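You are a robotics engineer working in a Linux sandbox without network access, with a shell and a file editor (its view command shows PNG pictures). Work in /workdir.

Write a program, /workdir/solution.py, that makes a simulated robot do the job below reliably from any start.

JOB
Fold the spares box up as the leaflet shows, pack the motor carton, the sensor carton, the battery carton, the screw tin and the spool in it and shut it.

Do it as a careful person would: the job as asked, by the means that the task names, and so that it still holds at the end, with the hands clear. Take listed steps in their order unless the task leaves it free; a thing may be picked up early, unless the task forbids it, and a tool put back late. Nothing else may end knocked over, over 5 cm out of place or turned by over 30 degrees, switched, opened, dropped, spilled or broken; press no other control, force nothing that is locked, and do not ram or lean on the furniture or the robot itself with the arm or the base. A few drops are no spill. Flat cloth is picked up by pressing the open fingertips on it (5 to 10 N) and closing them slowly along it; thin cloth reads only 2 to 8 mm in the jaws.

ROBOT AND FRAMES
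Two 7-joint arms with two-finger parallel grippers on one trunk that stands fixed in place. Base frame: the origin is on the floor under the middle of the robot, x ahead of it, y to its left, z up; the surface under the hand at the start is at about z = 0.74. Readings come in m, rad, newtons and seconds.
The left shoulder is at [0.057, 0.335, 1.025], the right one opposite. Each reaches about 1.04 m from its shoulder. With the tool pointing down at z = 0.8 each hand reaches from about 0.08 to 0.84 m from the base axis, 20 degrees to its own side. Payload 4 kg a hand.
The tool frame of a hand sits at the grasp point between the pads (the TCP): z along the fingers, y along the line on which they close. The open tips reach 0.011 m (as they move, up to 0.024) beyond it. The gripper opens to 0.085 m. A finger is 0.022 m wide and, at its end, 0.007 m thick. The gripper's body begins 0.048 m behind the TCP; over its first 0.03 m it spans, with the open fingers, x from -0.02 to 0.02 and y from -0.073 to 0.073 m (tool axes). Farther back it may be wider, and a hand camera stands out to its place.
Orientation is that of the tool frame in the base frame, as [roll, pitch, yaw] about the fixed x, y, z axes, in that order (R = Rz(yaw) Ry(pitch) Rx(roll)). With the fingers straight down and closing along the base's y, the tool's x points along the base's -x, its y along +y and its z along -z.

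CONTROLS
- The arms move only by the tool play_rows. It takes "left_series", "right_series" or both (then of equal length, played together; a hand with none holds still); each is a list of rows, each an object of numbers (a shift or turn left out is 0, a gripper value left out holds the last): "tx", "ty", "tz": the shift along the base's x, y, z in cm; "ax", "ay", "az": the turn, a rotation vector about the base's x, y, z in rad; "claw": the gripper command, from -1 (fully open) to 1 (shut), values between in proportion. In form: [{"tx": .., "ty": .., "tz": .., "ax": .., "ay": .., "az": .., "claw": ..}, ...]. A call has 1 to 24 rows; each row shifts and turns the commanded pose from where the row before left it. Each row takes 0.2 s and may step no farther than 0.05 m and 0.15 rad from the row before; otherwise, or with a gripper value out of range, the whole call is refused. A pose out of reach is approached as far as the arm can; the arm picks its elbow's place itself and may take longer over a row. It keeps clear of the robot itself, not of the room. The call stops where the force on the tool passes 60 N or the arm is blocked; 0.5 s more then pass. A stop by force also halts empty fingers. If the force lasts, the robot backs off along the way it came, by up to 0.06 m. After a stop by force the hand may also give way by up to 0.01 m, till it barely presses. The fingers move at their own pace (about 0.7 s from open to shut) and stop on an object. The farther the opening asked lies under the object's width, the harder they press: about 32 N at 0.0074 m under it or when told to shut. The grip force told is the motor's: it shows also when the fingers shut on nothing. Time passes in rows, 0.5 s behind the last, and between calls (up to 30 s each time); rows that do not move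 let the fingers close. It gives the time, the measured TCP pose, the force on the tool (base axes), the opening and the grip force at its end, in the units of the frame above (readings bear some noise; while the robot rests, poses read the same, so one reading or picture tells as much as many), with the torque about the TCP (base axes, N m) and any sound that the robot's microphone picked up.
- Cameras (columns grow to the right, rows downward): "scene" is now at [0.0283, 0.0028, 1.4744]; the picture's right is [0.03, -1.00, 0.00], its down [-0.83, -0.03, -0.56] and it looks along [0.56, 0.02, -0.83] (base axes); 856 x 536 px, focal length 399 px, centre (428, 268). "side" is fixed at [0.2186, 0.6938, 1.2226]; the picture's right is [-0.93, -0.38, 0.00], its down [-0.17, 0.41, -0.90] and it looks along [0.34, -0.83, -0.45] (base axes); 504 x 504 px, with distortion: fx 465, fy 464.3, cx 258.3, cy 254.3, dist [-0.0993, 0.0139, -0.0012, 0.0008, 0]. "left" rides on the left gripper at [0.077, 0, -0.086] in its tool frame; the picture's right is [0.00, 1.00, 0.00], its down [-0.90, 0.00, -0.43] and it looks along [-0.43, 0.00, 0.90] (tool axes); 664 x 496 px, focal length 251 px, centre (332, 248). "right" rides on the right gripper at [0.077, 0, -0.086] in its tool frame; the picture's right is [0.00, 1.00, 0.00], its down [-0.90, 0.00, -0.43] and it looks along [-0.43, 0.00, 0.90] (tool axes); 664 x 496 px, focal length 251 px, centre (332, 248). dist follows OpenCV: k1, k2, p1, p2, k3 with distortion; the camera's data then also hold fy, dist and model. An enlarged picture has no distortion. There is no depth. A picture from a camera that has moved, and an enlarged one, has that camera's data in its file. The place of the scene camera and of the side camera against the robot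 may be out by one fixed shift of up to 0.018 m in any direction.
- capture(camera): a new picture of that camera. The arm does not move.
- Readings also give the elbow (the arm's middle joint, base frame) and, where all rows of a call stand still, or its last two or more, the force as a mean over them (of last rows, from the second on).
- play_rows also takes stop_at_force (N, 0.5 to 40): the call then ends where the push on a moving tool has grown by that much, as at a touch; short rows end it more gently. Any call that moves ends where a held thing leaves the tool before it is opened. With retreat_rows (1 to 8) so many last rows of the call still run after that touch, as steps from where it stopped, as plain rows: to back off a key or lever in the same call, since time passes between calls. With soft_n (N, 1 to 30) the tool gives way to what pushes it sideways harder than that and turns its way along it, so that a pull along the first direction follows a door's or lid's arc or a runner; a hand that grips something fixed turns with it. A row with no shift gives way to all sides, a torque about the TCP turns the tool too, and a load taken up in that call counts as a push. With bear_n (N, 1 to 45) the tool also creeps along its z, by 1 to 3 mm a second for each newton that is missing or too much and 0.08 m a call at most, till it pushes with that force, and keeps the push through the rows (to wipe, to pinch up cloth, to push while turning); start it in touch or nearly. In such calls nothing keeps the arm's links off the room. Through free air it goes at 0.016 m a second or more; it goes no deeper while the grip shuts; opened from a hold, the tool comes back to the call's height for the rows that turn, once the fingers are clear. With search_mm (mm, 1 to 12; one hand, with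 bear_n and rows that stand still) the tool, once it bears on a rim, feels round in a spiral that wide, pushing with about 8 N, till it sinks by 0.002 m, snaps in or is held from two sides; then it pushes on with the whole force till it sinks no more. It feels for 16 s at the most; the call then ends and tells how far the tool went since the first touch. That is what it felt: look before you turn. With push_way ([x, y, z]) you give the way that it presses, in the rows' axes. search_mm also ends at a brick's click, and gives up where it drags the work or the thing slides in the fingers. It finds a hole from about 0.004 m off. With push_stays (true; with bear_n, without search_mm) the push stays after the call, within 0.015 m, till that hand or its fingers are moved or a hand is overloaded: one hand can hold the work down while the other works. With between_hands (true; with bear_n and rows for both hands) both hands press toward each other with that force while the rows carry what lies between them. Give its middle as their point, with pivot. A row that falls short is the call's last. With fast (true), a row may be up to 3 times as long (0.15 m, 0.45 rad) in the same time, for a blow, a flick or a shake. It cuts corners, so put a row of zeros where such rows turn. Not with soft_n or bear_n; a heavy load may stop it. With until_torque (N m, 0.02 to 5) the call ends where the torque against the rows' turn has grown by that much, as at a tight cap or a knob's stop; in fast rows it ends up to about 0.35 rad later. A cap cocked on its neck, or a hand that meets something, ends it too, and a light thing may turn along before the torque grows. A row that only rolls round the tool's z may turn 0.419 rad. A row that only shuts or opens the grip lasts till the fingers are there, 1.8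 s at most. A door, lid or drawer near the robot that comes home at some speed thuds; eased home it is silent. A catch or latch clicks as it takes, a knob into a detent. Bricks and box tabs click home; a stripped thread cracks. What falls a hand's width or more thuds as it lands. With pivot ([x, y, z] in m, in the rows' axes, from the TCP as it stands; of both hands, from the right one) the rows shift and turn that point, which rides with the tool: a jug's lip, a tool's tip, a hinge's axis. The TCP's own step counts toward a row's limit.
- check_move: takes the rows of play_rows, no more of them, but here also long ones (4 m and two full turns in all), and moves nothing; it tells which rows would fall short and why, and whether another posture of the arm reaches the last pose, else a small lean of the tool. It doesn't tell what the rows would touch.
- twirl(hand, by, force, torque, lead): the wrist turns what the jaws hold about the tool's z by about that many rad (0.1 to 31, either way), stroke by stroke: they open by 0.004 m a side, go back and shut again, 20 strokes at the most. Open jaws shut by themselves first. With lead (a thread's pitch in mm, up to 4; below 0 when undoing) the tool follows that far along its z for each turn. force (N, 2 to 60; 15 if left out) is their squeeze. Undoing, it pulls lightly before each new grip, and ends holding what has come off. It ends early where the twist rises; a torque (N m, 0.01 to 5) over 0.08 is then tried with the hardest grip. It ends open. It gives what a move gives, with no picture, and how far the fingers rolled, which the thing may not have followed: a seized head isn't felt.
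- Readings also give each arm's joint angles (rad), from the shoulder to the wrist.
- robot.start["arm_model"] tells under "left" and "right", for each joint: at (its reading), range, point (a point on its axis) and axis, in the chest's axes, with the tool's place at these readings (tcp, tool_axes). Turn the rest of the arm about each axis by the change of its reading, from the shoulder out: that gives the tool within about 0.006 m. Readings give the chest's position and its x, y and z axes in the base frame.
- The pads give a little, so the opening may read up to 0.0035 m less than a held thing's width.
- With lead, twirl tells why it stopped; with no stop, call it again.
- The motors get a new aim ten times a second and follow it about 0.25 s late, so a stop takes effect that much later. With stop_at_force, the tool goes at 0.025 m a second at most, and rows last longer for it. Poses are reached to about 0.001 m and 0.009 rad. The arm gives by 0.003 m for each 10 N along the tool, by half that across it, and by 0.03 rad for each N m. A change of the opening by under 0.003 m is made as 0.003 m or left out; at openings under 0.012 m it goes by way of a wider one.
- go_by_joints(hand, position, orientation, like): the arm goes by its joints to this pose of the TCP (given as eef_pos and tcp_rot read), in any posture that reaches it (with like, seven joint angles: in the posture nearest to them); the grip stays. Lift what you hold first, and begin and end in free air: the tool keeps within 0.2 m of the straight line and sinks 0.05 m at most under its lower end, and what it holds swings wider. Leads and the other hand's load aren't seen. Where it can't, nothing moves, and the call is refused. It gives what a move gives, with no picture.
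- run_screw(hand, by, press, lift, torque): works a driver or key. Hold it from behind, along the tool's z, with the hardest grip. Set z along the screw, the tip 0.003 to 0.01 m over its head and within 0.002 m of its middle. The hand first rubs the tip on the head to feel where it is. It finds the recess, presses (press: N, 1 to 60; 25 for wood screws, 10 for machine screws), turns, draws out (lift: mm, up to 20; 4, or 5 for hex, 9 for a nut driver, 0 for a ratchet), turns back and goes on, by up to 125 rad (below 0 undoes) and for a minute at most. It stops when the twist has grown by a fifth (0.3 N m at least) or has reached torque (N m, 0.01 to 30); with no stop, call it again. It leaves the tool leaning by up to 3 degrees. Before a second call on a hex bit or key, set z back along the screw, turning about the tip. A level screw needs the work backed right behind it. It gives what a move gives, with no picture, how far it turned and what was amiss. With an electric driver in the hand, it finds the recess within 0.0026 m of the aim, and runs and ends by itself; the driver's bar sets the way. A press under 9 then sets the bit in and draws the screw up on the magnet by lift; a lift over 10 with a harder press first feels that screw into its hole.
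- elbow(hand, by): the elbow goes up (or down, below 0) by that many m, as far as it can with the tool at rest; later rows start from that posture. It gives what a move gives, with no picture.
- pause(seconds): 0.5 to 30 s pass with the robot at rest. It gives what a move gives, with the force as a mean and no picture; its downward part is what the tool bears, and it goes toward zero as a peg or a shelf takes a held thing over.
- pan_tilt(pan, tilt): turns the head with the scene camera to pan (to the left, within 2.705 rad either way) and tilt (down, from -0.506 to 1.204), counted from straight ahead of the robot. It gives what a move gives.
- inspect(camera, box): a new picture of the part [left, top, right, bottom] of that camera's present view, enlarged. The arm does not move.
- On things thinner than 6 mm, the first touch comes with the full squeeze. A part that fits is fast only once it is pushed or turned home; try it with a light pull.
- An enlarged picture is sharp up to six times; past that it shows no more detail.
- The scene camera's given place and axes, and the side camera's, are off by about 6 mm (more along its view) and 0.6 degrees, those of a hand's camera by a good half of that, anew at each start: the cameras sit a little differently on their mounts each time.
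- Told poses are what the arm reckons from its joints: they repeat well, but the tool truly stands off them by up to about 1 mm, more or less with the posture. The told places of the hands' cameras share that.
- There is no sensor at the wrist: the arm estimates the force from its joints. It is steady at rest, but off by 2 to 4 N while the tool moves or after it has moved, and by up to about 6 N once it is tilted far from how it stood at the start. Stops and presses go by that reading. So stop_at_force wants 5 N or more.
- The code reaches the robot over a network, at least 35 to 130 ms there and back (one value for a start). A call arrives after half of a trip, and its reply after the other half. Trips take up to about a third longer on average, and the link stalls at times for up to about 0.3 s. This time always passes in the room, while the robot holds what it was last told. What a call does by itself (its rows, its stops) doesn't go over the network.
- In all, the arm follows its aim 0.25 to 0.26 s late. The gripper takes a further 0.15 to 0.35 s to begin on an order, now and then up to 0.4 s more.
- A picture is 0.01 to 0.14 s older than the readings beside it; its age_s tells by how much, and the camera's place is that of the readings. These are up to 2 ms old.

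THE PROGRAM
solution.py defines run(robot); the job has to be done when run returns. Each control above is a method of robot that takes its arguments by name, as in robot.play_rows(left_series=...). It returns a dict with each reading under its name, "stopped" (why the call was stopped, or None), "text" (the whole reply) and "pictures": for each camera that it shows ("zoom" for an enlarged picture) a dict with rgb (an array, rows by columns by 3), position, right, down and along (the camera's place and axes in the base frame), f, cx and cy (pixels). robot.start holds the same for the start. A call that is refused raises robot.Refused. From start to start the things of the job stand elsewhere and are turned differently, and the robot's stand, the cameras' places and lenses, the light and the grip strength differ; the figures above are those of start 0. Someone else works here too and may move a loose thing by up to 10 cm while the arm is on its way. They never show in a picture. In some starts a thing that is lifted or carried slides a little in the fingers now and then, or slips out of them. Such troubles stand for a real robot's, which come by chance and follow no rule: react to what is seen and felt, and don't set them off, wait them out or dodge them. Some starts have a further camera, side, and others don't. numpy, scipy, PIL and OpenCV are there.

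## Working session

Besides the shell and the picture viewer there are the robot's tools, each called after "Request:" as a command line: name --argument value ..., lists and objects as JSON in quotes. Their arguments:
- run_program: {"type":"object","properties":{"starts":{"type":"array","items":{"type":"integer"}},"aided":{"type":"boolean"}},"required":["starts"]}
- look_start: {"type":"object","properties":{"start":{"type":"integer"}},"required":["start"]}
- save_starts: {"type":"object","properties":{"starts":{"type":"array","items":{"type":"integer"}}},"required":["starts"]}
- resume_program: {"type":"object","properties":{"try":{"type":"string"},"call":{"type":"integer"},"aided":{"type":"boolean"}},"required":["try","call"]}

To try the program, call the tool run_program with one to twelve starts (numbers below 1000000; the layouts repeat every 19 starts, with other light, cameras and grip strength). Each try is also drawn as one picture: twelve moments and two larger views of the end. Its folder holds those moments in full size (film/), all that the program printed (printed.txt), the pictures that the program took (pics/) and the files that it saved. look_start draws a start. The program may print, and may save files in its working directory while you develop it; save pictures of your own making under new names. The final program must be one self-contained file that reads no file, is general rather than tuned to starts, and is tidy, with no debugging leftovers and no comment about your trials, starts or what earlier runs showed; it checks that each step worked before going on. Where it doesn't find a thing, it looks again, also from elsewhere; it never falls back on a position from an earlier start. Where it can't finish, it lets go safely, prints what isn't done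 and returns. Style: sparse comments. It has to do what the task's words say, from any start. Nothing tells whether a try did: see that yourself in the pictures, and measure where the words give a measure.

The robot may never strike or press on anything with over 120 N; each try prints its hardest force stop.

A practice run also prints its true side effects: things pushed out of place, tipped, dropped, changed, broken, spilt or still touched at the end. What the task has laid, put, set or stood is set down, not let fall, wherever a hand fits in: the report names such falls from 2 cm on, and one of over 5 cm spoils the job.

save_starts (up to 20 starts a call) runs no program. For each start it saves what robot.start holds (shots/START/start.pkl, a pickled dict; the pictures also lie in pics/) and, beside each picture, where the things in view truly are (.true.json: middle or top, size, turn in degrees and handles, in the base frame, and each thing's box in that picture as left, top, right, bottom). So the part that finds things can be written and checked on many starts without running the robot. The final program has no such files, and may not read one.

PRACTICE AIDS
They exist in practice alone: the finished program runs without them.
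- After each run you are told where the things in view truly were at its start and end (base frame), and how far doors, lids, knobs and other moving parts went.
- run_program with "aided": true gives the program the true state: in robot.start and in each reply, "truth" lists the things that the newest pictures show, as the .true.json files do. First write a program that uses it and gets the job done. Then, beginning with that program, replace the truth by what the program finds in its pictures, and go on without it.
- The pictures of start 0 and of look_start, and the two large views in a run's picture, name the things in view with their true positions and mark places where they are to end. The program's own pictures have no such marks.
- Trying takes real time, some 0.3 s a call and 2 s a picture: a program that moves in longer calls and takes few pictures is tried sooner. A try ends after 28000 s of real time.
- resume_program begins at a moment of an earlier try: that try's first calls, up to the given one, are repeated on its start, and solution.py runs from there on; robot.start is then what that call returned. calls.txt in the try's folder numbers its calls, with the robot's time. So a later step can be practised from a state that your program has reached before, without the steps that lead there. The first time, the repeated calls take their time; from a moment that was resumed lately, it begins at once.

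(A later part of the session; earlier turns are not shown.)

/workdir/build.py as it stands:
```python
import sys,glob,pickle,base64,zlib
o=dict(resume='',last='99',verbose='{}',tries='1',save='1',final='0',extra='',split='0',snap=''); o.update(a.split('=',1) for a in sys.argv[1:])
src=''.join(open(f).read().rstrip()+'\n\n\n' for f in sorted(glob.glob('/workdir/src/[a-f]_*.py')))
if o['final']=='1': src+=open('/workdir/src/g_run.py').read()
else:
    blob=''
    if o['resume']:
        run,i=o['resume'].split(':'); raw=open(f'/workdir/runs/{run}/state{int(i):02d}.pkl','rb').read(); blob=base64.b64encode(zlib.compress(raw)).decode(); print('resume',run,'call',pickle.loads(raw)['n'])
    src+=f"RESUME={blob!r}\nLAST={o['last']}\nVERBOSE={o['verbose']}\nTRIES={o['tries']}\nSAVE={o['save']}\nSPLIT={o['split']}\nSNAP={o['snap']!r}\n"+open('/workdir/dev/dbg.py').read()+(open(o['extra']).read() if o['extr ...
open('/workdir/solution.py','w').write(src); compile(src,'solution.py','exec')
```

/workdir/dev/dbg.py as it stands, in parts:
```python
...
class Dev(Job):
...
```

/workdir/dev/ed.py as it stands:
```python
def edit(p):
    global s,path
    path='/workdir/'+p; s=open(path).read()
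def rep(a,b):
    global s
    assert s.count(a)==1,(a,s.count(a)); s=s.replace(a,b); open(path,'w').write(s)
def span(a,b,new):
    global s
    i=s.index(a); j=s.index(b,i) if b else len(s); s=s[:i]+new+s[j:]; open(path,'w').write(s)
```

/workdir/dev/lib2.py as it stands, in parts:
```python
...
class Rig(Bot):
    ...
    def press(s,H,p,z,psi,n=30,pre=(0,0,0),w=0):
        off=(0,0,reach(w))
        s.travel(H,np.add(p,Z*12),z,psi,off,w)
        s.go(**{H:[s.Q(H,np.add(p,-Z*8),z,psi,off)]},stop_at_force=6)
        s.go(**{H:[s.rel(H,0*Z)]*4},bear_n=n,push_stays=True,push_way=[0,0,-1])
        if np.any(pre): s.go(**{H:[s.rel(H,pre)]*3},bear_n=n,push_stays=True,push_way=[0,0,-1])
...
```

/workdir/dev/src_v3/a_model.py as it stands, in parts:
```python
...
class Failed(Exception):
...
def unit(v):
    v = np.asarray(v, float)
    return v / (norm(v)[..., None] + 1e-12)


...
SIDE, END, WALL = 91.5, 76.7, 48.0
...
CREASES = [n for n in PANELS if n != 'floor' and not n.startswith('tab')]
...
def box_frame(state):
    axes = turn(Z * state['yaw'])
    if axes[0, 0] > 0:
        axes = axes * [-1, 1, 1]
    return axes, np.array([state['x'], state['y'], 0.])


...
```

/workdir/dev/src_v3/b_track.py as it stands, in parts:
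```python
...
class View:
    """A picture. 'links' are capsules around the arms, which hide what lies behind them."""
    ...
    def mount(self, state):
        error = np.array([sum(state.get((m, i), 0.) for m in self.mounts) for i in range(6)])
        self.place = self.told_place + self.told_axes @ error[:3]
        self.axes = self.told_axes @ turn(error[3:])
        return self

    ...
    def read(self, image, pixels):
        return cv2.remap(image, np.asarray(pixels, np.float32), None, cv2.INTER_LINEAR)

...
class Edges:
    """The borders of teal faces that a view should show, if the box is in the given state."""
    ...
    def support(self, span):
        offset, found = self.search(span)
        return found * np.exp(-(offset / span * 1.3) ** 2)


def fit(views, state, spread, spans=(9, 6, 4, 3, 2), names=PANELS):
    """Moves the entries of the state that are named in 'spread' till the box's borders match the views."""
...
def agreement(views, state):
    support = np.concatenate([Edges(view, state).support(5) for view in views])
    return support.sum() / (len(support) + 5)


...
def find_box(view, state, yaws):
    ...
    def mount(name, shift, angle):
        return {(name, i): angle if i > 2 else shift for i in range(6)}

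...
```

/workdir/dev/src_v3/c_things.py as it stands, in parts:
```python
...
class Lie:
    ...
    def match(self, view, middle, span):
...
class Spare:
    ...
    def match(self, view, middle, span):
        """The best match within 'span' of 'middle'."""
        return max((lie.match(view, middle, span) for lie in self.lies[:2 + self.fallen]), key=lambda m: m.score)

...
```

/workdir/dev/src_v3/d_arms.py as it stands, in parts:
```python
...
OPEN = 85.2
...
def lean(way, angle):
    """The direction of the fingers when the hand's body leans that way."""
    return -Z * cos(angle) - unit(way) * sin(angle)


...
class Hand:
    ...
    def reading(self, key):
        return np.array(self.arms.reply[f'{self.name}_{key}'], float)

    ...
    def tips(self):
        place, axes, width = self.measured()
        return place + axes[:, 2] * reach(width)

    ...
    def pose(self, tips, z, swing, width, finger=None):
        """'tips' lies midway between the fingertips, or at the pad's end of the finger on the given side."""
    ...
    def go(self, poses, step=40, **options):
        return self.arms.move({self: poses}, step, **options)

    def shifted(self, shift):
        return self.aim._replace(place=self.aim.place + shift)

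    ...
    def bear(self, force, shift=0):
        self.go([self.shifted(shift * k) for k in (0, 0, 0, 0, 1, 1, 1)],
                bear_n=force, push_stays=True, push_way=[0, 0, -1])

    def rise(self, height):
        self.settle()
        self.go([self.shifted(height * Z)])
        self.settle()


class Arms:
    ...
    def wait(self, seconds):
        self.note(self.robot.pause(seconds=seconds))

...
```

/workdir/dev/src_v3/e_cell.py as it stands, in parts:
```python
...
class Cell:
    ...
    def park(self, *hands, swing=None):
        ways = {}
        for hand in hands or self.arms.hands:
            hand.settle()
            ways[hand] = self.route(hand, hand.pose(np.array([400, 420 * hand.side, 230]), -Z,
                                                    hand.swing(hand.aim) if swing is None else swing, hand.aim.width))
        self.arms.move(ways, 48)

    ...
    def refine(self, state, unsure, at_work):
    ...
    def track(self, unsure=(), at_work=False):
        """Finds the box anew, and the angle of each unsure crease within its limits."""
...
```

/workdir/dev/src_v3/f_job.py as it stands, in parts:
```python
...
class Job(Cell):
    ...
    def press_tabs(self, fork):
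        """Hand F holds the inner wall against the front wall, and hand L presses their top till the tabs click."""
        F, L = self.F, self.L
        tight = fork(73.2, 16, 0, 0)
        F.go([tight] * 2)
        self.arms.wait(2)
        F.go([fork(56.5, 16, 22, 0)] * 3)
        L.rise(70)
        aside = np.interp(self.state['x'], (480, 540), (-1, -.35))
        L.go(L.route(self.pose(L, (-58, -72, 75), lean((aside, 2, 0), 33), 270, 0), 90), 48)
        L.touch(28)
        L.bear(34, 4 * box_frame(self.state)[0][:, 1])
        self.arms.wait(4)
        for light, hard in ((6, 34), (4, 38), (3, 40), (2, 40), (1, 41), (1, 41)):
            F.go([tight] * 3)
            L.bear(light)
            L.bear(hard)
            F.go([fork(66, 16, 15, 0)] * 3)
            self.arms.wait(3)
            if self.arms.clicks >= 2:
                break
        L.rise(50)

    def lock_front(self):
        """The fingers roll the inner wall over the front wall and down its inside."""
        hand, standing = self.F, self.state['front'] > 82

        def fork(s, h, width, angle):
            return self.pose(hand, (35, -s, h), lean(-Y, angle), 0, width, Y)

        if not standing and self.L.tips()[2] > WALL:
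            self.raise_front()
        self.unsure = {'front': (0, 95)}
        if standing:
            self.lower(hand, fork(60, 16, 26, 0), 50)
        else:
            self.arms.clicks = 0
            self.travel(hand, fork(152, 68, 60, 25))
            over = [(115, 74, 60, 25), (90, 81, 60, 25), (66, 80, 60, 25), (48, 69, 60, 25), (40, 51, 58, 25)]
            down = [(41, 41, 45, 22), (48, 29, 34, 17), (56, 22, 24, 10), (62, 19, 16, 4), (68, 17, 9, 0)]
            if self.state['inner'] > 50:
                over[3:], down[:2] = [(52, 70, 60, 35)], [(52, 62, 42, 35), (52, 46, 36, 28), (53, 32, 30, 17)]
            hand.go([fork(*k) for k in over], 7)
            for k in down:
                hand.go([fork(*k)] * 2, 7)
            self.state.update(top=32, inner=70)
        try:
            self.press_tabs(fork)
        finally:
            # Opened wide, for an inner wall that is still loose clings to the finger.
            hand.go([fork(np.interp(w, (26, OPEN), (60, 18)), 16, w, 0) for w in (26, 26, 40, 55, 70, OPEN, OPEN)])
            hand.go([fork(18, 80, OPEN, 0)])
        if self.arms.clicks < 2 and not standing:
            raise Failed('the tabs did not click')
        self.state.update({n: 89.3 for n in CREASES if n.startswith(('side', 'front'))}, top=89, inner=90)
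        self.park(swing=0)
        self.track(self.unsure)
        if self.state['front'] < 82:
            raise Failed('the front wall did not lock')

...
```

```bash
cd /workdir && cat dev/ed.py && ls runs/*/state09.pkl | tr '\n' ' ' && grep -l "^   \. .*to=" runs/*/printed.txt | tr '\n' ' '
```

```text
def edit(p):
    global s,path
    path='/workdir/'+p; s=open(path).read()
def rep(a,b):
    global s
    assert s.count(a)==1,(a,s.count(a)); s=s.replace(a,b); open(path,'w').write(s)
def span(a,b,new):
    global s
    i=s.index(a); j=s.index(b,i) if b else len(s); s=s[:i]+new+s[j:]; open(path,'w').write(s)
runs/045_start6/state09.pkl runs/046_start6/state09.pkl runs/047_start6/state09.pkl runs/048_start6/state09.pkl runs/049_start6/state09.pkl runs/053_start0/state09.pkl runs/053_start2/state09.pkl runs/053_start3/state09.pkl runs/055_start14/state09.pkl runs/055_start2/state09.pkl runs/055_start3/state09.pkl runs/055_start7/state09.pkl runs/056_start20/state09.pkl runs/056_start23/state09.pkl runs/056_start24/state09.pkl runs/056_start27/state09.pkl runs/056_start30/state09.pkl runs/056_start33/state09.pkl runs/057_start28/state09.pkl runs/057_start29/state09.pkl runs/057_start31/state09.pkl runs/057_start32/state09.pkl runs/057_start34/state09.pkl runs/057_start35/state09.pkl runs/058_start29/state09.pkl runs/059_start29/state09.pkl runs/064_start31/state09.pkl runs/065_start31/state09.pkl runs/066_start31/state09.pkl runs/067_start31/state09.pkl runs/068_start31/state09.pkl runs/076_start326/state09.pkl runs/045_start6/printed.txt runs/046_start6/printed.txt runs/047_start6/printed.txt runs/048_start6/printed.txt runs/049_start6/printed.txt runs/058_start29/printed.txt runs/059_start29/printed.txt runs/066_start31/printed.txt runs/067_start31/printed.txt runs/068_start31/printed.txt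 runs/076_start326/printed.txt 
```

```bash
cd /workdir && cat > /tmp/trk.py <<'E'
import sys,pickle,json,glob,numpy as np,cv2
src=''.join(open(f).read()+'\n\n' for f in sorted(glob.glob('/workdir/src/[a-f]_*.py')))
exec(src)
d=pickle.load(open('runs/076_start326/state09.pkl','rb')); S=d['state']
def load(n):
    j=json.load(open(f'runs/075_start326/pics/{n}.json')); j['rgb']=cv2.imread(f'runs/075_start326/pics/{n}.png')[...,::-1]
    return j
j=load('277_zoom'); print({k:v for k,v in j.items() if k!='rgb'})
v=View('scene',j).mount(S)
print({k:round(float(x),1) for k,x in S.items() if isinstance(k,str)})
for top,inner in((32,70),(40,70),(49,68)):
    s={**S,'x':567,'y':137,'yaw':191,'front':52.7,'top':top,'inner':inner}
    s=fit([v],s,dict(x=2,y=2,yaw=.7,front=3),(4,3,2))
    print(top,inner,round(agreement([v],s),2),{k:round(float(s[k]),1) for k in('x','y','yaw','front')})
    e=Edges(v,s); sup=e.support(5); print({e.names[i]:'%.1f/%d'%(sup[e.owner==i].mean(),(e.owner==i).sum()) for i in set(e.owner)})
E
python3 /tmp/trk.py
```

```text
{'position': [0.0264, 0.0, 1.4723], 'right': [0.0008, -1.0, 0.0], 'down': [-0.8424, -0.0006, -0.5388], 'along': [0.5388, 0.0004, -0.8424], 'f': 1559.0, 'cx': 522.9, 'cy': 371.9, 'age_s': 0.037}
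{'front': 53.2, 'top': 20.3, 'inner': 0.0, 'back': 0.0, 'lid': 0.0, 'flap': 0.0, 'side+': 84.9, 'front ear+': 89.5, 'back ear+': 87.4, 'wing+': 0.0, 'side-': 84.3, 'front ear-': 87.4, 'back ear-': 86.6, 'wing-': 0.0, 'tipped': 0.0, 'x': 542.1, 'y': 121.9, 'yaw': 182.2}
32 70 0.45 {'x': 567.5, 'y': 136.3, 'yaw': 190.9, 'front': 52.7}
{'floor': '0.3/2', 'front': '0.0/10', 'top': '0.0/1', 'inner': '0.1/87', 'back': '0.5/20', 'lid': '0.5/6', 'flap': '0.8/44', 'side+': '0.7/60', 'front ear+': '0.0/4', 'back ear+': '0.7/11', 'wing+': '0.9/32', 'tab+': '0.0/6', 'side-': '0.3/30', 'front ear-': '0.0/1', 'back ear-': '0.4/17', 'wing-': '0.7/32', 'tab-': '0.0/6'}
40 70 0.53 {'x': 567.4, 'y': 136.2, 'yaw': 191.0, 'front': 54.7}
{'floor': '0.3/2', 'front': '0.0/10', 'top': '0.0/1', 'inner': '0.4/87', 'back': '0.6/20', 'lid': '0.5/6', 'flap': '0.7/44', 'side+': '0.7/60', 'front ear+': '0.0/3', 'back ear+': '0.7/11', 'wing+': '1.0/32', 'tab+': '0.2/6', 'side-': '0.1/29', 'back ear-': '0.4/17', 'wing-': '0.5/32', 'tab-': '0.2/6'}
49 68 0.64 {'x': 566.8, 'y': 136.1, 'yaw': 191.1, 'front': 53.1}
{'floor': '0.4/2', 'front': '0.0/11', 'top': '0.7/5', 'inner': '0.7/84', 'back': '0.5/20', 'lid': '0.4/6', 'flap': '0.8/44', 'side+': '0.6/60', 'front ear+': '0.0/2', 'back ear+': '0.8/11', 'wing+': '0.9/32', 'tab+': '0.5/6', 'side-': '0.4/32', 'front ear-': '0.0/1', 'back ear-': '0.4/17', 'wing-': '0.9/32', 'tab-': '0.6/6'}
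```

```bash
cd /workdir && cat > /tmp/e1.py <<'E'
exec(open('/workdir/dev/ed.py').read())
edit('src/d_arms.py')
rep('''    def rise(self, height):''','''    def press(self, force):
        """Bears straight down. The arm strays outward under load, so the hand is drawn in by as much."""
        shift = .2 * (force - self.reading('force')[2]) * unit((self.shoulder - self.aim.place) * [1, 1, 0])
        self.go([self.shifted(shift * k) for k in (.4, .7, .9, 1, 1, 1, 1)],
                bear_n=force, push_stays=True, push_way=[0, 0, -1])

    def rise(self, height):''')
edit('src/f_job.py')
rep("(-58, -72, 75)","(-58, -74, 75)")
rep("L.bear(34, 4 * box_frame(self.state)[0][:, 1])","L.press(34)")
rep("L.bear(light)","L.press(light)")
rep("L.bear(hard)","L.press(hard)")
E
python3 /tmp/e1.py && python3 build.py resume=076_start326:9 last=9 verbose="{9:['front','top','inner']}"
cat > /tmp/trk.py <<'E'
import sys,pickle,json,glob,numpy as np,cv2
src=''.join(open(f).read()+'\n\n' for f in sorted(glob.glob('/workdir/src/[a-f]_*.py')))
exec(src)
d=pickle.load(open('runs/076_start326/state09.pkl','rb')); S={**d['state'],'top':32,'inner':70}
def load(n):
    j=json.load(open(f'runs/075_start326/pics/{n}.json')); j['rgb']=cv2.imread(f'runs/075_start326/pics/{n}.png')[...,::-1]
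    return View('scene',j).mount(S)
c=Cell.__new__(Cell)
for un in ({'front':(0,95)},{'front':(0,95),'top':(20,95)},{'front':(0,95),'top':(20,95),'inner':(55,115)},{'top':(20,95),'front':(0,95),'inner':(55,115)}):
    c.zoom=lambda *a:load('273_zoom'); sc,s=c.refine(S,un,False); print(list(un),round(sc,2),{k:round(float(s[k]),1) for k in('x','y','yaw','front','top','inner')})
    g=find_box(load('276_scene'),S,S['yaw']+np.arange(-60,61,3))
    c.zoom=lambda *a:load('277_zoom'); sc,s=c.refine(g,un,False); print('   ',round(sc,2),{k:round(float(s[k]),1) for k in('x','y','yaw','front','top','inner')})
E
python3 /tmp/trk.py
```

```text
resume 076_start326 call 186
['front'] 0.07 {'x': 540.4, 'y': 121.0, 'yaw': 184.1, 'front': 48.1, 'top': 32.0, 'inner': 70.0}
    0.53 {'x': 567.7, 'y': 136.3, 'yaw': 190.9, 'front': 56.3, 'top': 32.0, 'inner': 70.0}
['front', 'top'] 0.03 {'x': 540.5, 'y': 120.9, 'yaw': 184.0, 'front': 48.0, 'top': 66.9, 'inner': 70.0}
    0.68 {'x': 567.3, 'y': 136.2, 'yaw': 191.0, 'front': 54.7, 'top': 47.8, 'inner': 70.0}
['front', 'top', 'inner'] 0.04 {'x': 540.4, 'y': 121.0, 'yaw': 184.0, 'front': 48.0, 'top': 67.0, 'inner': 92.0}
    0.69 {'x': 567.1, 'y': 136.2, 'yaw': 191.0, 'front': 54.9, 'top': 49.1, 'inner': 67.4}
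['top', 'front', 'inner'] 0.04 {'x': 540.7, 'y': 121.0, 'yaw': 184.0, 'front': 50.2, 'top': 63.8, 'inner': 93.8}
    0.66 {'x': 567.0, 'y': 136.1, 'yaw': 191.1, 'front': 54.7, 'top': 49.3, 'inner': 67.3}
```

Request:
resume_program --try "076_start326" --call 186 --aided true

```text
start 326: the program ran to its end; ended at 466 s after 28 calls; force stops 0; side effects: none; picture: runs/077_start326/film.png
truly, at the start (base frame, m): spares box middle [0.55, 0.092, 0.741], turned -168.0 degrees; motor carton middle [0.756, 0.037, 0.75], turned 104.0 degrees; spares box inside top [0.55, 0.09, 0.743], turned -168.0 degrees; sensor carton middle [0.778, 0.203, 0.749], turned 153.0 degrees; battery carton middle [0.803, 0.263, 0.748], turned -177.0 degrees; screw tin middle [0.769, -0.21, 0.748], turned 179.0 degrees; spool middle [0.803, -0.042, 0.749], turned 91.0 degrees; spares box wall top middle [0.523, 0.217, 0.741], turned to -0.0 degrees (shut 90.0, open 0.0); spares box inner wall middle [0.517, 0.244, 0.741], turned to 0.0 degrees (shut 90.0, open 0.0); spares box front wall middle [0.528, 0.191, 0.741], turned to -0.0 degrees (shut 90.0, open 0.0); spares box right front ear middle [0.415, 0.168, 0.741], turned to -0.0 degrees (shut 90.0, open 0.0); spares box left front ear middle [0.641, 0.216, 0.741], turned to -0.0 degrees (shut 90.0, open 0.0); spares box right side middle [0.436, 0.068, 0.741], turned to 0.0 degrees (shut 90.0, open 0.0); spares box right lid wing middle [0.488, -0.125, 0.741], turned to 0.0 degrees (shut 90.0, open 0.0); spares box right back ear middle [0.458, -0.03, 0.741], turned to 0.0 degrees (shut 90.0, open 0.0); spares box left side middle [0.663, 0.116, 0.741], turned to 0.0 degrees (shut 90.0, open 0.0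)
truly, at the end (base frame, m): spares box middle [0.546, 0.125, 0.742], turned -176.0 degrees; motor carton middle [0.756, 0.037, 0.75], turned 104.0 degrees; spares box inside top [0.546, 0.123, 0.743], turned -176.0 degrees; sensor carton middle [0.778, 0.203, 0.749], turned 153.0 degrees; battery carton middle [0.803, 0.263, 0.748], turned -177.0 degrees; screw tin middle [0.769, -0.21, 0.748], turned 179.0 degrees; spool middle [0.803, -0.042, 0.749], turned 91.0 degrees; lens fluid bottle middle [0.435, -0.308, 0.781], turned -90.0 degrees; flux bottle middle [0.492, -0.308, 0.772], turned -90.0 degrees; cleaning caddy middle [0.52, -0.5, 0.754], turned -90.0 degrees; alcohol bottle middle [0.553, -0.308, 0.786], turned -90.0 degrees; spares box right front ear middle [0.478, 0.194, 0.766], turned to 89.6 degrees (shut 90.0, open 0.0); spares box wall top middle [0.541, 0.198, 0.789], turned to 93.3 degrees (shut 90.0, open 0.0); glue remover bottle middle [0.615, -0.308, 0.777], turned -90.0 degrees; spares box front wall middle [0.54, 0.202, 0.766], turned to 89.4 degrees (shut 90.0, open 0.0); spares box inner wall middle [0.541, 0.194, 0.765], turned to 85.8 degrees (shut 90.0, open 0.0)
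truly, parts that move: spares box wall top turns from 90 (shut) to 0 (open) degrees: -0 at the start, -0 to 94.6 on the way, 93.3 at the end; spares box inner wall turns from 90 (shut) to 0 (open) degrees: 0 at the start, 0 to 124.6 on the way, 85.8 at the end; spares box front wall turns from 90 (shut) to 0 (open) degrees: -0 at the start, -0.1 to 91.2 on the way, 89.4 at the end; spares box right front ear turns from 90 (shut) to 0 (open) degrees: -0 at the start, -19.8 to 149.5 on the way, 89.6 at the end; spares box left front ear turns from 90 (shut) to 0 (open) degrees: -0 at the start, -12.6 to 146.7 on the way, 89.6 at the end; spares box right side turns from 90 (shut) to 0 (open) degrees: 0 at the start, 0 to 143.2 on the way, 89.8 at the end; spares box right lid wing turns from 90 (shut) to 0 (open) degrees: 0 at the start, 0 to 0.1 on the way, 0.1 at the end; spares box right back ear turns from 90 (shut) to 0 (open) degrees: 0 at the start, -19.8 to 148.2 on the way, 87.6 at the end
manded pose is now the measured one']
   . 191 F [ 36 -64  25] w29 [ 0 -1  0] L [-2 29  3] w0 [ 1  6 34] fr=90 to=21 in=118 box -1 -1
   . 192 F [ 35 -65  25] w28 [3 1 8] L [-2 29  3] w0 [ 1  5 35] fr=90 to=22 in=119 box -1 -1
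   . 193 F [ 35 -67  23] w23 [1 1 8] L [-2 29  3] w0 [ 1  5 34] fr=90 to=30 in=122 box -1 -1
   . 194 F [ 35 -71  21] w16 [2 1 7] L [-2 29  3] w0 [ 1  5 34] fr=90 to=40 in=125 box -1 -1
   . 195 F [ 35 -74  18] w9 [ 2 -3  5] L [-2 29  3] w0 [ 1  5 34] fr=91 to=56 in=123 box -1 -1
   . 196 F [ 35 -74  18] w9 [ 2 -3  4] L [-2 29  3] w0 [ 1  5 34] fr=91 to=59 in=120 box -1 -1
   . 197 F [ 35 -68  18] w23 [ 1 -3  3] L [-2 29  3] w0 [ 1  5 34] fr=90 to=44 in=112 box -1 -1
   . 198 F [ 34 -67  17] w23 [-1  0  1] L [ 4 31 52] w0 [ 0 -1  0] fr=89 to=45 in=113 box -1 -0
   . 199 F [ 34 -67  16] w23 [-1  0  1] L [-37 -40  90] w0 [ 1 -3 -1] fr=89 to=45 in=113 box -1 -0
   . 200 F [ 34 -67  16] w23 [-1  0  1] L [-58 -73  77] w0 [ 0 -2  0] fr=89 to=45 in=113 box -1 -0
   . 201 F [ 34 -67  16] w23 [-1  0  0] L [-59 -73  55] w0 [ 0 -1  0] fr=89 to=45 in=113 box -1 -0
   . 202 F [ 34 -69  16] w23 [-3 -3 -1] L [-58 -72  50] w0 [ 4  6 31] fr=88 to=78 in=83 box -1 -1
   . 203 F [ 34 -69  16] w23 [-3 -2 -1] L [-58 -71  49] w0 [ 4  6 32] fr=89 to=92 in=69 box -2 -1
   . 204 F [ 35 -72  17] w20 [-2  0  2] L [-59 -72  49] w0 [ 4  5 33] fr=89 to=88 in=75 box -1 -3
   . 205 F [ 34 -75  17] w10 [-1 -3  3] L [-59 -71  51] w0 [0 2 6] fr=90 to=71 in=109 box -3 -2
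   . 206 F [ 34 -75  17] w10 [-1 -3  1] L [-60 -71  50] w0 [ 4  6 33] fr=90 to=73 in=107 box -3 -2
  !! 207 ['heard: click, click']
   . 207 F [ 35 -73  16] w16 [-1 -1  1] L [-60 -72  48] w0 [ 4  5 32] fr=90 to=93 in=88 box -3 -3
   . 208 F [ 34 -73  16] w16 [-1 -1  1] L [-60 -72  48] w0 [ 4  4 32] fr=90 to=95 in=86 box -4 -3
   . 209 F [ 34 -73  16] w15 [-1  0  0] L [-53 -68  65] w0 [-1 -1 -1] fr=89 to=93 in=86 box -4 -3
   . 210 F [ 36 -59  16] w85 [-1  0  0] L [-54 -68  66] w0 [ 0 -2 -1] fr=89 to=93 in=86 box -4 -3
   . 211 F [ 36 -61  80] w85 [-2  0  1] L [-54 -68  66] w0 [ 1 -3  0] fr=89 to=93 in=86 box -4 -3
   . 212 F [ 130 -302  230] w85 [-1  0  0] L [ 94 340 191] w0 [-1 -1  0] fr=89 to=93 in=86 box -4 -3
   . 213 F [ 130 -302  230] w85 [-1  1  0] L [164 535 230] w0 [-1  0  0] fr=89 to=93 in=86 box -4 -3
 T 214 546 124 183.6 e 0.3 -0.7 -0.4 a0.67 fr=90(89)
tight 213r7
9:186
END 10 call 214 x=546 y=125 ya=-176 to=93 in=86 fr=89 fe+=90 fe-=90 si+=90 wi+=0 be+=88 si-=90 ba=0 li=0 be-=87 fl=0 wi-=0
```

```bash
cd /workdir && head -9 runs/077_start326/printed.txt | cut -c1-260; grep -n "58, -7" solution.py runs/076_start326/solution.py | cut -c1-160; for r in 059_start29 068_start31; do echo $r; grep "^   \. \|!!" runs/$r/printed.txt | tail -22 | cut -c1-130; done
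```

```text
# 9 e front wall 186
   . 187 F [  35 -178   55] w60 [-2 -1  0] L [-1 30  4] w0 [ 2  7 35] fr=51 to=2 in=25 box 0 -0
   . 188 F [ 35 -65  42] w60 [-2 -3  6] L [-1 29  4] w0 [ 2  6 34] fr=91 to=16 in=78 box -1 -1
   . 189 F [ 36 -60  34] w46 [-1 -1  4] L [-2 30  3] w0 [ 2  6 35] fr=91 to=13 in=98 box -1 -1
   . 190 F [ 36 -62  27] w35 [1 0 6] L [-2 30  3] w0 [ 1  6 34] fr=90 to=13 in=115 box -1 -1
  !! 191 ['stopped in row 3 (left hand): the held thing left the tool; the commanded pose is now the measured one']
   . 191 F [ 36 -64  25] w29 [ 0 -1  0] L [-2 29  3] w0 [ 1  6 34] fr=90 to=21 in=118 box -1 -1
   . 192 F [ 35 -65  25] w28 [3 1 8] L [-2 29  3] w0 [ 1  5 35] fr=90 to=22 in=119 box -1 -1
   . 193 F [ 35 -67  23] w23 [1 1 8] L [-2 29  3] w0 [ 1  5 34] fr=90 to=30 in=122 box -1 -1
solution.py:1231:        L.go(L.route(self.pose(L, (-58, -74, 75), lean((aside, 2, 0), 33), 270, 0), 90), 48)
runs/076_start326/solution.py:1225:        L.go(L.route(self.pose(L, (-58, -72, 75), lean((aside, 2, 0), 33), 270, 0), 90), 48)
059_start29
   . 232 F [ 34 -68  16] w22 [-4 -2 -2] L [-59 -72  50] w0 [ 6  4 29] fr=88 to=81 in=80 box -4 -1
   . 233 F [ 34 -68  16] w22 [-4 -2 -1] L [-60 -72  49] w0 [ 6  4 33] fr=89 to=91 in=71 box -5 -1
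   . 234 F [ 35 -72  17] w20 [-1  3  2] L [-60 -73  49] w0 [ 6  5 32] fr=89 to=91 in=71 box -4 -3
   . 235 F [ 35 -73  17] w17 [ 0 -1  5] L [-60 -69  49] w0 [-2  0  6] fr=89 to=78 in=89 box -4 -4
   . 236 F [ 34 -74  17] w16 [-2 -2  6] L [-60 -70  48] w0 [ 7  9 35] fr=89 to=78 in=90 box -4 -4
   . 237 F [ 35 -75  17] w17 [-1 -3  2] L [-61 -71  48] w0 [ 6  4 33] fr=89 to=78 in=90 box -5 -4
   . 238 F [ 34 -75  17] w17 [-2 -2  2] L [-61 -72  48] w0 [ 6  3 33] fr=89 to=78 in=90 box -6 -5
   . 239 F [ 34 -75  17] w17 [-1 -2  1] L [-61 -72  48] w0 [ 6  4 33] fr=89 to=78 in=90 box -6 -5
   . 240 F [ 34 -75  17] w15 [-1 -2  4] L [-60 -68  48] w0 [-1 -3  4] fr=89 to=73 in=98 box -6 -4
   . 241 F [ 34 -75  17] w15 [-2 -3  3] L [-61 -70  47] w0 [10  8 38] fr=89 to=74 in=98 box -7 -5
   . 242 F [ 34 -76  17] w16 [-2 -4  1] L [-61 -72  47] w0 [ 8  6 37] fr=89 to=74 in=98 box -8 -5
   . 243 F [ 33 -75  17] w16 [-2 -4  1] L [-62 -72  47] w0 [ 7  5 36] fr=89 to=74 in=97 box -9 -5
   . 244 F [ 33 -75  17] w15 [-2 -4  0] L [-62 -71  47] w0 [ 7  6 36] fr=89 to=74 in=97 box -9 -5
   . 245 F [ 34 -75  17] w10 [ 0 -3  3] L [-60 -66  47] w0 [-2  0  3] fr=90 to=71 in=109 box -9 -3
  !! 246 ['heard: click, click']
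   . 246 F [ 33 -76  17] w10 [-1 -5  0] L [-61 -68  44] w0 [11 12 39] fr=90 to=82 in=98 box -10 -4
   . 247 F [ 33 -76  17] w16 [-2 -4  2] L [-62 -71  43] w0 [10  8 39] fr=90 to=95 in=86 box -11 -5
   . 248 F [ 33 -75  17] w16 [-3 -3  1] L [-62 -71  43] w0 [ 8  8 38] fr=90 to=95 in=86 box -12 -6
   . 249 F [ 34 -73  16] w15 [-1  1  0] L [-57 -68  61] w0 [ 2 -1  0] fr=89 to=93 in=86 box -12 -4
   . 250 F [ 34 -73  80] w26 [-2  1  2] L [-58 -68  61] w0 [ 2 -1  0] fr=89 to=93 in=86 box -12 -4
   . 251 F [ 110 -351  230] w26 [0 2 0] L [ 44 292 188] w0 [-1 -1  0] fr=89 to=93 in=86 box -12 -4
   . 252 F [ 110 -351  229] w26 [-1  0  0] L [ 99 489 230] w0 [-1 -2 -2] fr=89 to=93 in=86 box -12 -4
068_start31
   . 250 F [  35 -179   55] w60 [2 0 0] L [ 1 30  2] w0 [ 2  8 34] fr=52 to=30 in=71 box -1 1
   . 251 F [ 36 -76  54] w60 [ 1 -2 -1] L [ 1 30  2] w0 [ 2  8 35] fr=57 to=30 in=71 box -1 -0
   . 252 F [ 35 -70  51] w43 [ 0 -2 -1] L [ 1 30  2] w0 [ 2  7 34] fr=75 to=30 in=71 box -1 -0
   . 253 F [ 36 -67  39] w36 [3 0 2] L [ 1 30  2] w0 [ 2  7 34] fr=80 to=33 in=81 box -1 -0
   . 254 F [ 36 -67  29] w28 [2 1 2] L [ 1 30  2] w0 [ 1  6 35] fr=86 to=38 in=100 box -1 -0
   . 255 F [ 36 -68  21] w25 [1 0 1] L [ 1 30  2] w0 [ 1  6 35] fr=88 to=44 in=109 box -1 -0
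   . 256 F [ 36 -70  19] w17 [ 0 -1  0] L [ 1 29  2] w0 [ 1  6 36] fr=90 to=45 in=120 box -1 -0
   . 257 F [ 36 -73  18] w12 [ 2 -1  1] L [ 1 29  2] w0 [ 1  6 35] fr=90 to=51 in=123 box -1 -0
   . 258 F [ 36 -74  18] w9 [ 3 -1  3] L [ 1 29  2] w0 [ 1  6 35] fr=91 to=56 in=123 box -1 -0
   . 259 F [ 36 -74  18] w9 [ 3 -1  3] L [ 1 29  2] w0 [ 1  6 35] fr=91 to=58 in=121 box -1 -0
   . 260 F [ 36 -68  17] w23 [4 0 1] L [ 1 29  2] w0 [ 1  6 35] fr=90 to=46 in=111 box -1 -0
   . 261 F [ 35 -68  17] w23 [3 0 0] L [ 4 31 53] w0 [-1 -1 -1] fr=89 to=46 in=112 box -1 -0
   . 262 F [ 35 -68  17] w23 [3 0 0] L [-37 -40  90] w0 [ 0 -2 -1] fr=89 to=46 in=112 box -1 -0
   . 263 F [ 35 -68  17] w23 [3 0 0] L [-57 -74  75] w0 [-2  0  0] fr=89 to=46 in=112 box -1 -0
   . 264 F [ 35 -68  17] w23 [3 0 0] L [-56 -74  55] w0 [-1  1  1] fr=89 to=46 in=112 box -1 -0
   . 265 F [ 34 -69  17] w22 [ 0 -3  0] L [-57 -73  49] w0 [ 8  6 31] fr=89 to=90 in=72 box -2 -0
   . 266 F [ 34 -69  17] w22 [ 0 -3  0] L [-58 -73  49] w0 [ 6  5 32] fr=89 to=91 in=71 box -4 -1
   . 267 F [ 35 -72  17] w18 [0 2 1] L [-58 -74  50] w0 [ 6  4 33] fr=89 to=85 in=80 box -3 -2
  !! 270 ['heard: click, click']
```

```bash
cd /workdir && cat > /tmp/e2.py <<'E'
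exec(open('/workdir/dev/ed.py').read())
edit('src/f_job.py')
rep("""            if self.arms.clicks >= 2:
                break""","""            if self.arms.clicks >= 2 or L.tips()[2] < WALL - 12:
                break""")
rep("""        self.unsure = {'front': (0, 95)}
        if standing:""","""        self.unsure = {'front': (0, 95), 'top': (0, 95)}
        if standing:""")
span("""        finally:
            # Opened wide""","""        self.park(swing=0)
        self.track(self.unsure)
        if self.state['front'] < 82""","""        finally:
            locked = standing or self.arms.clicks >= 2
            if locked:
                self.state.update({n: 89.3 for n in CREASES if n.startswith(('side', 'front'))}, top=89, inner=90)
                del self.unsure['top']
            # Opened wide, for an inner wall that is still loose clings to the finger.
            hand.go([fork(np.interp(w, (26, OPEN), (60, 18)), 16, w, 0) for w in (26, 26, 40, 55, 70, OPEN, OPEN)])
            hand.go([fork(18, 80, OPEN, 0)])
        if not locked:
            raise Failed('the tabs did not click')
""")
E
python3 /tmp/e2.py && cat > dev/x_326.py <<'E'
_lock=Dev.lock_front; first=[1]
def lock(self):
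    if first:
        first.pop(); self.state.update(top=32,inner=70); self.unsure={'front':(0,95),'top':(0,95)}
        self.F.aim=self.F.aim._replace(width=15); self.L.aim=self.L.aim._replace(width=0)
        self.arms.wait(.5)
        fork=lambda s,h,w,a:self.pose(self.F,(35,-s,h),lean(-Y,a),0,w,Y)
        self.L.rise(50)
        self.F.go([fork(np.interp(w, (26, OPEN), (60, 18)), 16, w, 0) for w in (26, 26, 40, 55, 70, OPEN, OPEN)])
        self.F.go([fork(18, 80, OPEN, 0)])
        raise Failed('the tabs did not click')
    _lock(self)
Dev.lock_front=lock
E
python3 build.py resume=076_start326:9 last=9 tries=4 verbose="{9:['front','top','inner']}" extra=dev/x_326.py
```

```text
resume 076_start326 call 186
```

Request:
resume_program --try "075_start326" --call 224 --aided true

```text
start 326: the program ran to its end; ended at 644 s after 76 calls; force stops 0; side effects: none; picture: runs/078_start326/film.png
truly, at the start (base frame, m): spares box middle [0.55, 0.092, 0.741], turned -168.0 degrees; motor carton middle [0.756, 0.037, 0.75], turned 104.0 degrees; spares box inside top [0.55, 0.09, 0.743], turned -168.0 degrees; sensor carton middle [0.778, 0.203, 0.749], turned 153.0 degrees; battery carton middle [0.803, 0.263, 0.748], turned -177.0 degrees; screw tin middle [0.769, -0.21, 0.748], turned 179.0 degrees; spool middle [0.803, -0.042, 0.749], turned 91.0 degrees; spares box wall top middle [0.523, 0.217, 0.741], turned to -0.0 degrees (shut 90.0, open 0.0); spares box inner wall middle [0.517, 0.244, 0.741], turned to 0.0 degrees (shut 90.0, open 0.0); spares box front wall middle [0.528, 0.191, 0.741], turned to -0.0 degrees (shut 90.0, open 0.0); spares box right front ear middle [0.415, 0.168, 0.741], turned to -0.0 degrees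 (shut 90.0, open 0.0); spares box left front ear middle [0.641, 0.216, 0.741], turned to -0.0 degrees (shut 90.0, open 0.0); spares box right side middle [0.436, 0.068, 0.741], turned to 0.0 degrees (shut 90.0, open 0.0); spares box right lid wing middle [0.488, -0.125, 0.741], turned to 0.0 degrees (shut 90.0, open 0.0); spares box right back ear middle [0.458, -0.03, 0.741], turned to 0.0 degrees (shut 90.0, open 0.0); spares box left side middle [0.663, 0.116, 0.741], turned to 0.0 degrees (shut 90.0, open 0.0)
truly, at the end (base frame, m): spares box middle [0.535, 0.122, 0.742], turned -177.0 degrees; motor carton middle [0.756, 0.037, 0.75], turned 104.0 degrees; spares box inside top [0.535, 0.12, 0.743], turned -177.0 degrees; sensor carton middle [0.778, 0.203, 0.749], turned 153.0 degrees; battery carton middle [0.803, 0.263, 0.748], turned -177.0 degrees; screw tin middle [0.769, -0.21, 0.748], turned 179.0 degrees; spool middle [0.803, -0.042, 0.749], turned 91.0 degrees; lens fluid bottle middle [0.435, -0.308, 0.781], turned -90.0 degrees; flux bottle middle [0.492, -0.308, 0.772], turned -90.0 degrees; cleaning caddy middle [0.52, -0.5, 0.754], turned -90.0 degrees; alcohol bottle middle [0.553, -0.308, 0.786], turned -90.0 degrees; spares box right front ear middle [0.469, 0.192, 0.766], turned to 89.6 degrees (shut 90.0, open 0.0); spares box wall top middle [0.532, 0.195, 0.789], turned to 91.6 degrees (shut 90.0, open 0.0); glue remover bottle middle [0.615, -0.308, 0.777], turned -90.0 degrees; spares box front wall middle [0.531, 0.198, 0.766], turned to 89.4 degrees (shut 90.0, open 0.0); spares box inner wall middle [0.532, 0.191, 0.766], turned to 87.6 degrees (shut 90.0, open 0.0)
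truly, parts that move: spares box wall top turns from 90 (shut) to 0 (open) degrees: -0 at the start, -0 to 92.9 on the way, 91.6 at the end; spares box inner wall turns from 90 (shut) to 0 (open) degrees: 0 at the start, 0 to 122.8 on the way, 87.6 at the end; spares box front wall turns from 90 (shut) to 0 (open) degrees: -0 at the start, -0.1 to 91.5 on the way, 89.4 at the end; spares box right front ear turns from 90 (shut) to 0 (open) degrees: -0 at the start, -20.1 to 149.4 on the way, 89.6 at the end; spares box left front ear turns from 90 (shut) to 0 (open) degrees: -0 at the start, -12.5 to 146.9 on the way, 89.6 at the end; spares box right side turns from 90 (shut) to 0 (open) degrees: 0 at the start, 0 to 143.3 on the way, 89.5 at the end; spares box right lid wing turns from 90 (shut) to 0 (open) degrees: 0 at the start, 0 to 0 on the way, 0 at the end; spares box right back ear turns from 90 (shut) to 0 (open) degrees: 0 at the start, -20 to 147.9 on the way, 86.6 at the end
29  3] w0 [ 3  5 35] fr=78 to=46 in=69 box 0 -2
   . 239 F [ 36 -68  29] w30 [-1  1  1] L [ 1 28  3] w0 [ 3  5 35] fr=84 to=55 in=83 box 0 -2
   . 240 F [ 36 -68  20] w24 [-1  1  1] L [ 1 28  3] w0 [ 2  5 35] fr=87 to=62 in=93 box 0 -2
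   . 241 F [ 36 -72  19] w15 [-1 -1  0] L [ 1 28  3] w0 [ 2  5 35] fr=89 to=65 in=104 box 0 -2
   . 242 F [ 36 -75  18] w10 [ 1 -2  2] L [ 1 28  3] w0 [ 2  5 35] fr=90 to=70 in=110 box 0 -2
   . 243 F [ 36 -75  18] w10 [ 1 -2  4] L [ 1 28  3] w0 [ 2  5 35] fr=90 to=70 in=110 box 0 -2
   . 244 F [ 36 -75  18] w10 [ 1 -2  4] L [ 1 28  3] w0 [ 2  5 35] fr=90 to=70 in=110 box 0 -2
   . 245 F [ 35 -69  17] w22 [-2  0  2] L [ 1 28  3] w0 [ 2  5 35] fr=89 to=65 in=94 box 0 -2
   . 246 F [ 35 -69  16] w22 [-2  0  0] L [ 6 30 51] w0 [-1 -2  0] fr=88 to=66 in=94 box 1 -1
   . 247 F [ 35 -69  16] w22 [-2  0  0] L [-38 -41  90] w0 [-1 -1  0] fr=88 to=66 in=94 box 1 -1
   . 248 F [ 35 -69  16] w22 [-2  0  0] L [-60 -75  76] w0 [ 0 -2  1] fr=88 to=66 in=94 box 1 -1
   . 249 F [ 35 -69  16] w22 [-2  0  0] L [-60 -75  55] w0 [0 0 1] fr=88 to=67 in=94 box 1 -1
   . 250 F [ 35 -69  16] w22 [-3 -2  0] L [-59 -73  50] w0 [ 7  7 33] fr=89 to=91 in=70 box 0 -2
   . 251 F [ 35 -69  16] w22 [-3 -2  0] L [-60 -74  50] w0 [ 5  6 33] fr=89 to=92 in=69 box -1 -2
   . 252 F [ 36 -72  17] w19 [0 3 2] L [-60 -74  50] w0 [ 5  5 34] fr=89 to=88 in=75 box -0 -4
   . 253 F [ 36 -76  17] w9 [2 0 4] L [-61 -73  52] w0 [0 2 6] fr=90 to=71 in=109 box -1 -3
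   . 254 F [ 35 -76  17] w9 [ 0 -1  3] L [-61 -73  51] w0 [ 3  5 33] fr=90 to=73 in=107 box -1 -4
  !! 255 ['heard: click, click']
   . 255 F [ 35 -74  16] w15 [-2  1  0] L [-61 -73  49] w0 [ 2  4 32] fr=90 to=91 in=89 box -1 -4
   . 256 F [ 35 -74  16] w15 [-2  0  0] L [-61 -73  48] w0 [ 2  5 32] fr=90 to=93 in=88 box -2 -4
   . 257 F [ 35 -74  16] w15 [-2  1  0] L [-54 -70  67] w0 [ 0  0 -1] fr=89 to=92 in=88 box -1 -5
   . 258 F [ 35 -62  16] w85 [-1  1  1] L [-54 -70  68] w0 [1 0 1] fr=89 to=92 in=88 box -1 -5
   . 259 F [ 35 -62  79] w85 [0 2 0] L [-54 -70  68] w0 [1 0 1] fr=89 to=92 in=88 box -1 -5
   . 260 F [ 125 -306  230] w85 [-2  0  0] L [ 85 337 191] w0 [ 0 -1  1] fr=89 to=92 in=88 box -1 -5
   . 261 F [ 125 -306  229] w85 [-1  0  0] L [151 532 230] w0 [ 0 -1  0] fr=89 to=92 in=88 box -1 -5
 T 262 536 121 182.5 e 1.1 -1.2 -0.5 a0.68 fr=89(89)
tight 194r7 196r7 201r7 261r7
9:186
END 10 call 262 x=535 y=122 ya=-177 to=92 in=88 fr=89 fe+=90 fe-=90 si+=90 wi+=0 be+=87 si-=90 ba=0 li=0 be-=86 fl=0 wi-=0
```

```bash
cd /workdir && head -12 runs/078_start326/printed.txt | cut -c1-160; grep -n "FAILED\| T " runs/078_start326/printed.txt | cut -c1-160; for r in 055_start7 057_start29 056_start20 055_start14; do python3 -c "
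import pickle;d=pickle.load(open('runs/$r/state09.pkl','rb'));print('$r',d['n'],d['F'],round(d['state']['x']),round(d['state']['y']))"; done
```

```text
# 9 e front wall 186
   . 187 F [ 35 -75  17] w16 [-2 -2  1] L [-63 -68   8] w0 [ 9 12 39] fr=90 to=69 in=111 box -22 -6
   . 188 F [ 35 -74  16] w16 [-1  1  1] L [-59 -67  26] w0 [ 1 -1 -1] fr=89 to=68 in=104 box -23 -8
   . 189 F [ 35 -60  15] w85 [-1  0  1] L [-59 -67  26] w0 [ 1 -1  1] fr=87 to=63 in=84 box -23 -15
   . 190 F [ 35 -60  80] w85 [-1  0  0] L [-59 -67  26] w0 [ 1 -1  1] fr=87 to=63 in=83 box -23 -16
FAILED 190 lock the front wall : the tabs did not click
   . 191 F [ 36 -60 130] w85 [-2  1 -1] L [-59 -67  26] w0 [ 1 -1  1] fr=87 to=63 in=82 box -23 -16
   . 192 F [ 35 -60 130] w85 [-2  0 -1] L [-63 -40  68] w0 [ 2 -1  0] fr=53 to=49 in=68 box -22 -16
   . 193 F [ 131 -303  230] w85 [-1  0  0] L [ 90 350 192] w0 [ 0 -2  1] fr=53 to=49 in=68 box -22 -16
   . 194 F [ 131 -303  230] w85 [-1  0  0] L [165 536 230] w0 [ 0 -2  1] fr=53 to=49 in=68 box -22 -16
 T 195 540 132 183.3 e -23.7 -6.5 -5.7 a0.08 fr=57(53) to=30(49)
   . 196 F [ 131 -303  230] w85 [-1  0  0] L [163 536 230] w0 [ 0 -2  2] fr=53 to=49 in=68 box -22 -16
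6:FAILED 190 lock the front wall : the tabs did not click
11: T 195 540 132 183.3 e -23.7 -6.5 -5.7 a0.08 fr=57(53) to=30(49)
14: T 199 563 139 188.4 e -0.6 -0.3 -0.6 a0.62 fr=56(53) to=45(49)
15: T 200 563 139 188.4 e -0.7 -0.2 -0.6 a0.58 
18: T 204 563 139 188.4 e -0.7 -0.3 -0.6 a0.57 
26: T 213 530 110 181.5 e 1.4 -0.8 -0.5 a0.52 
29: T 217 528 111 182.1 e -0.9 -0.4 0.1 a0.47 
30:FAILED 217 lock the front wall : the box is not where it was
32: T 219 528 111 182.0 e -0.7 -0.4 0.0 a0.65 fr=53(50) to=46(49)
33: T 220 528 111 182.1 e -0.9 -0.4 0.1 a0.60 
36: T 224 528 111 182.1 e -0.9 -0.4 0.1 a0.63 
40: T 229 532 115 182.0 e -0.3 -0.7 0.0 a0.62 
73: T 262 536 121 182.5 e 1.1 -1.2 -0.5 a0.68 fr=89(89)
055_start7 224 right 501 -19
057_start29 217 left 505 67
056_start20 210 right 437 -36
055_start14 261 right 425 16
```

```bash
cd /workdir && python3 - <<'E'
import glob,re,numpy as np
rows=[]
for f in sorted(glob.glob('runs/0*/printed.txt')):
    n=int(f[5:8])
    if n<58: continue
    for l in open(f):
        m=re.match(r' T (\d+) \S+ \S+ \S+ e (\S+) (\S+) (\S+) a(\S+)(.*)',l)
        if m: rows.append((float(m[5]),round(float(np.hypot(float(m[2]),float(m[3]))),1),float(m[4]),f[5:-12],m[1],m[6].strip()))
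for r in sorted(rows):
    if r[0]<.585: print(*r)
print(len(rows),'bad above:',[r for r in rows if r[0]>=.585 and r[1]>3])
E
```

```text
0.01 85.7 27.8 064_start31 274 fr=95(~13)
0.06 49.8 -59.9 062_start31 1528 ba=55(~90) li=78(~44) fl=68(58)
0.08 24.6 -5.7 078_start326 195 fr=57(53) to=30(49)
0.11 54.3 -62.0 062_start31 1552 ba=69(~90) li=64(~44) fl=88(58)
0.12 51.6 -62.1 062_start31 1546 ba=69(~90) li=61(~44) fl=89(58)
0.12 53.5 -60.3 062_start31 1540 ba=69(~90) li=64(~44) fl=86(58)
0.12 55.2 -62.2 062_start31 1534 ba=69(~90) li=66(~44) fl=88(58)
0.12 59.2 -60.1 062_start31 1558 ba=69(~90) li=73(~44) fl=86(58)
0.26 29.9 -0.1 062_start31 974 ba=32(~40) wi-=98(~98)
0.28 19.5 0.3 062_start31 812 ba=40(~40) wi-=107(~98)
0.28 21.5 -0.5 062_start31 755 ba=40(~40) wi-=108(~98)
0.45 21.3 -0.4 062_start31 1536 ba=72(~90) li=11(~44) fl=57(58)
0.46 16.1 -0.4 062_start31 1530 ba=65(~90) li=18(~44) fl=60(58)
0.47 1.0 0.1 078_start326 217 
0.47 15.7 -0.4 062_start31 1548 ba=65(~90) li=18(~44) fl=57(58)
0.47 16.6 -0.4 062_start31 1542 ba=66(~90) li=17(~44) fl=57(58)
0.48 15.9 -0.4 062_start31 1554 ba=65(~90) li=18(~44) fl=57(58)
0.49 14.9 -0.4 062_start31 1524 ba=64(~90) li=19(~44) fl=57(58)
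0.52 1.6 -0.5 078_start326 213 
0.57 0.4 -0.5 065_start31 318 
0.57 0.8 -0.6 078_start326 204 
0.58 0.7 -0.6 078_start326 200 
54 bad above: [(0.87, 3.3, -0.6, '070_start31', '257', 'ba=16(16)'), (0.91, 21.1, -0.5, '070_start31', '272', 'ba=44(~43)'), (0.91, 21.1, -0.5, '071_start31', '273', ''), (0.92, 21.0, -0.5, '071_start31', '278', ''), (0.91, 21.0, -0.5, '071_start31', '284', 'fl=22(24)'), (0.92, 20.7, -0.6, '071_start31', '290', 'fl=59(59) ba=43(~42)'), (0.91, 20.7, -0.6, '071_start31', '291', ''), (0.92, 20.4, -0.7, '071_start31', '296', ''), (0.9, 20.3, -0.1, '071_start31', '303', 'wi+=21(20)'), (0.91, 20.5, 0.0, '071_start31', '309', 'wi+=101(~99) ba=43(~42)'), (0.9, 20.5, 0.0, '071_start31', '310', ''), (0.91, 20.4, 0.0, '071_start31', '315', ''), (0.91, 20.7, -0.4, '071_start31', '321', 'wi-=21(25)'), (0.9, 20.4, -0.4, '071_start31', '327', 'wi-=101(~100) ba=43(~42)'), (0.9, 20.5, -0.4, '071_start31', '328', 'wi-=101(~100) ba=43(~42)')]
```

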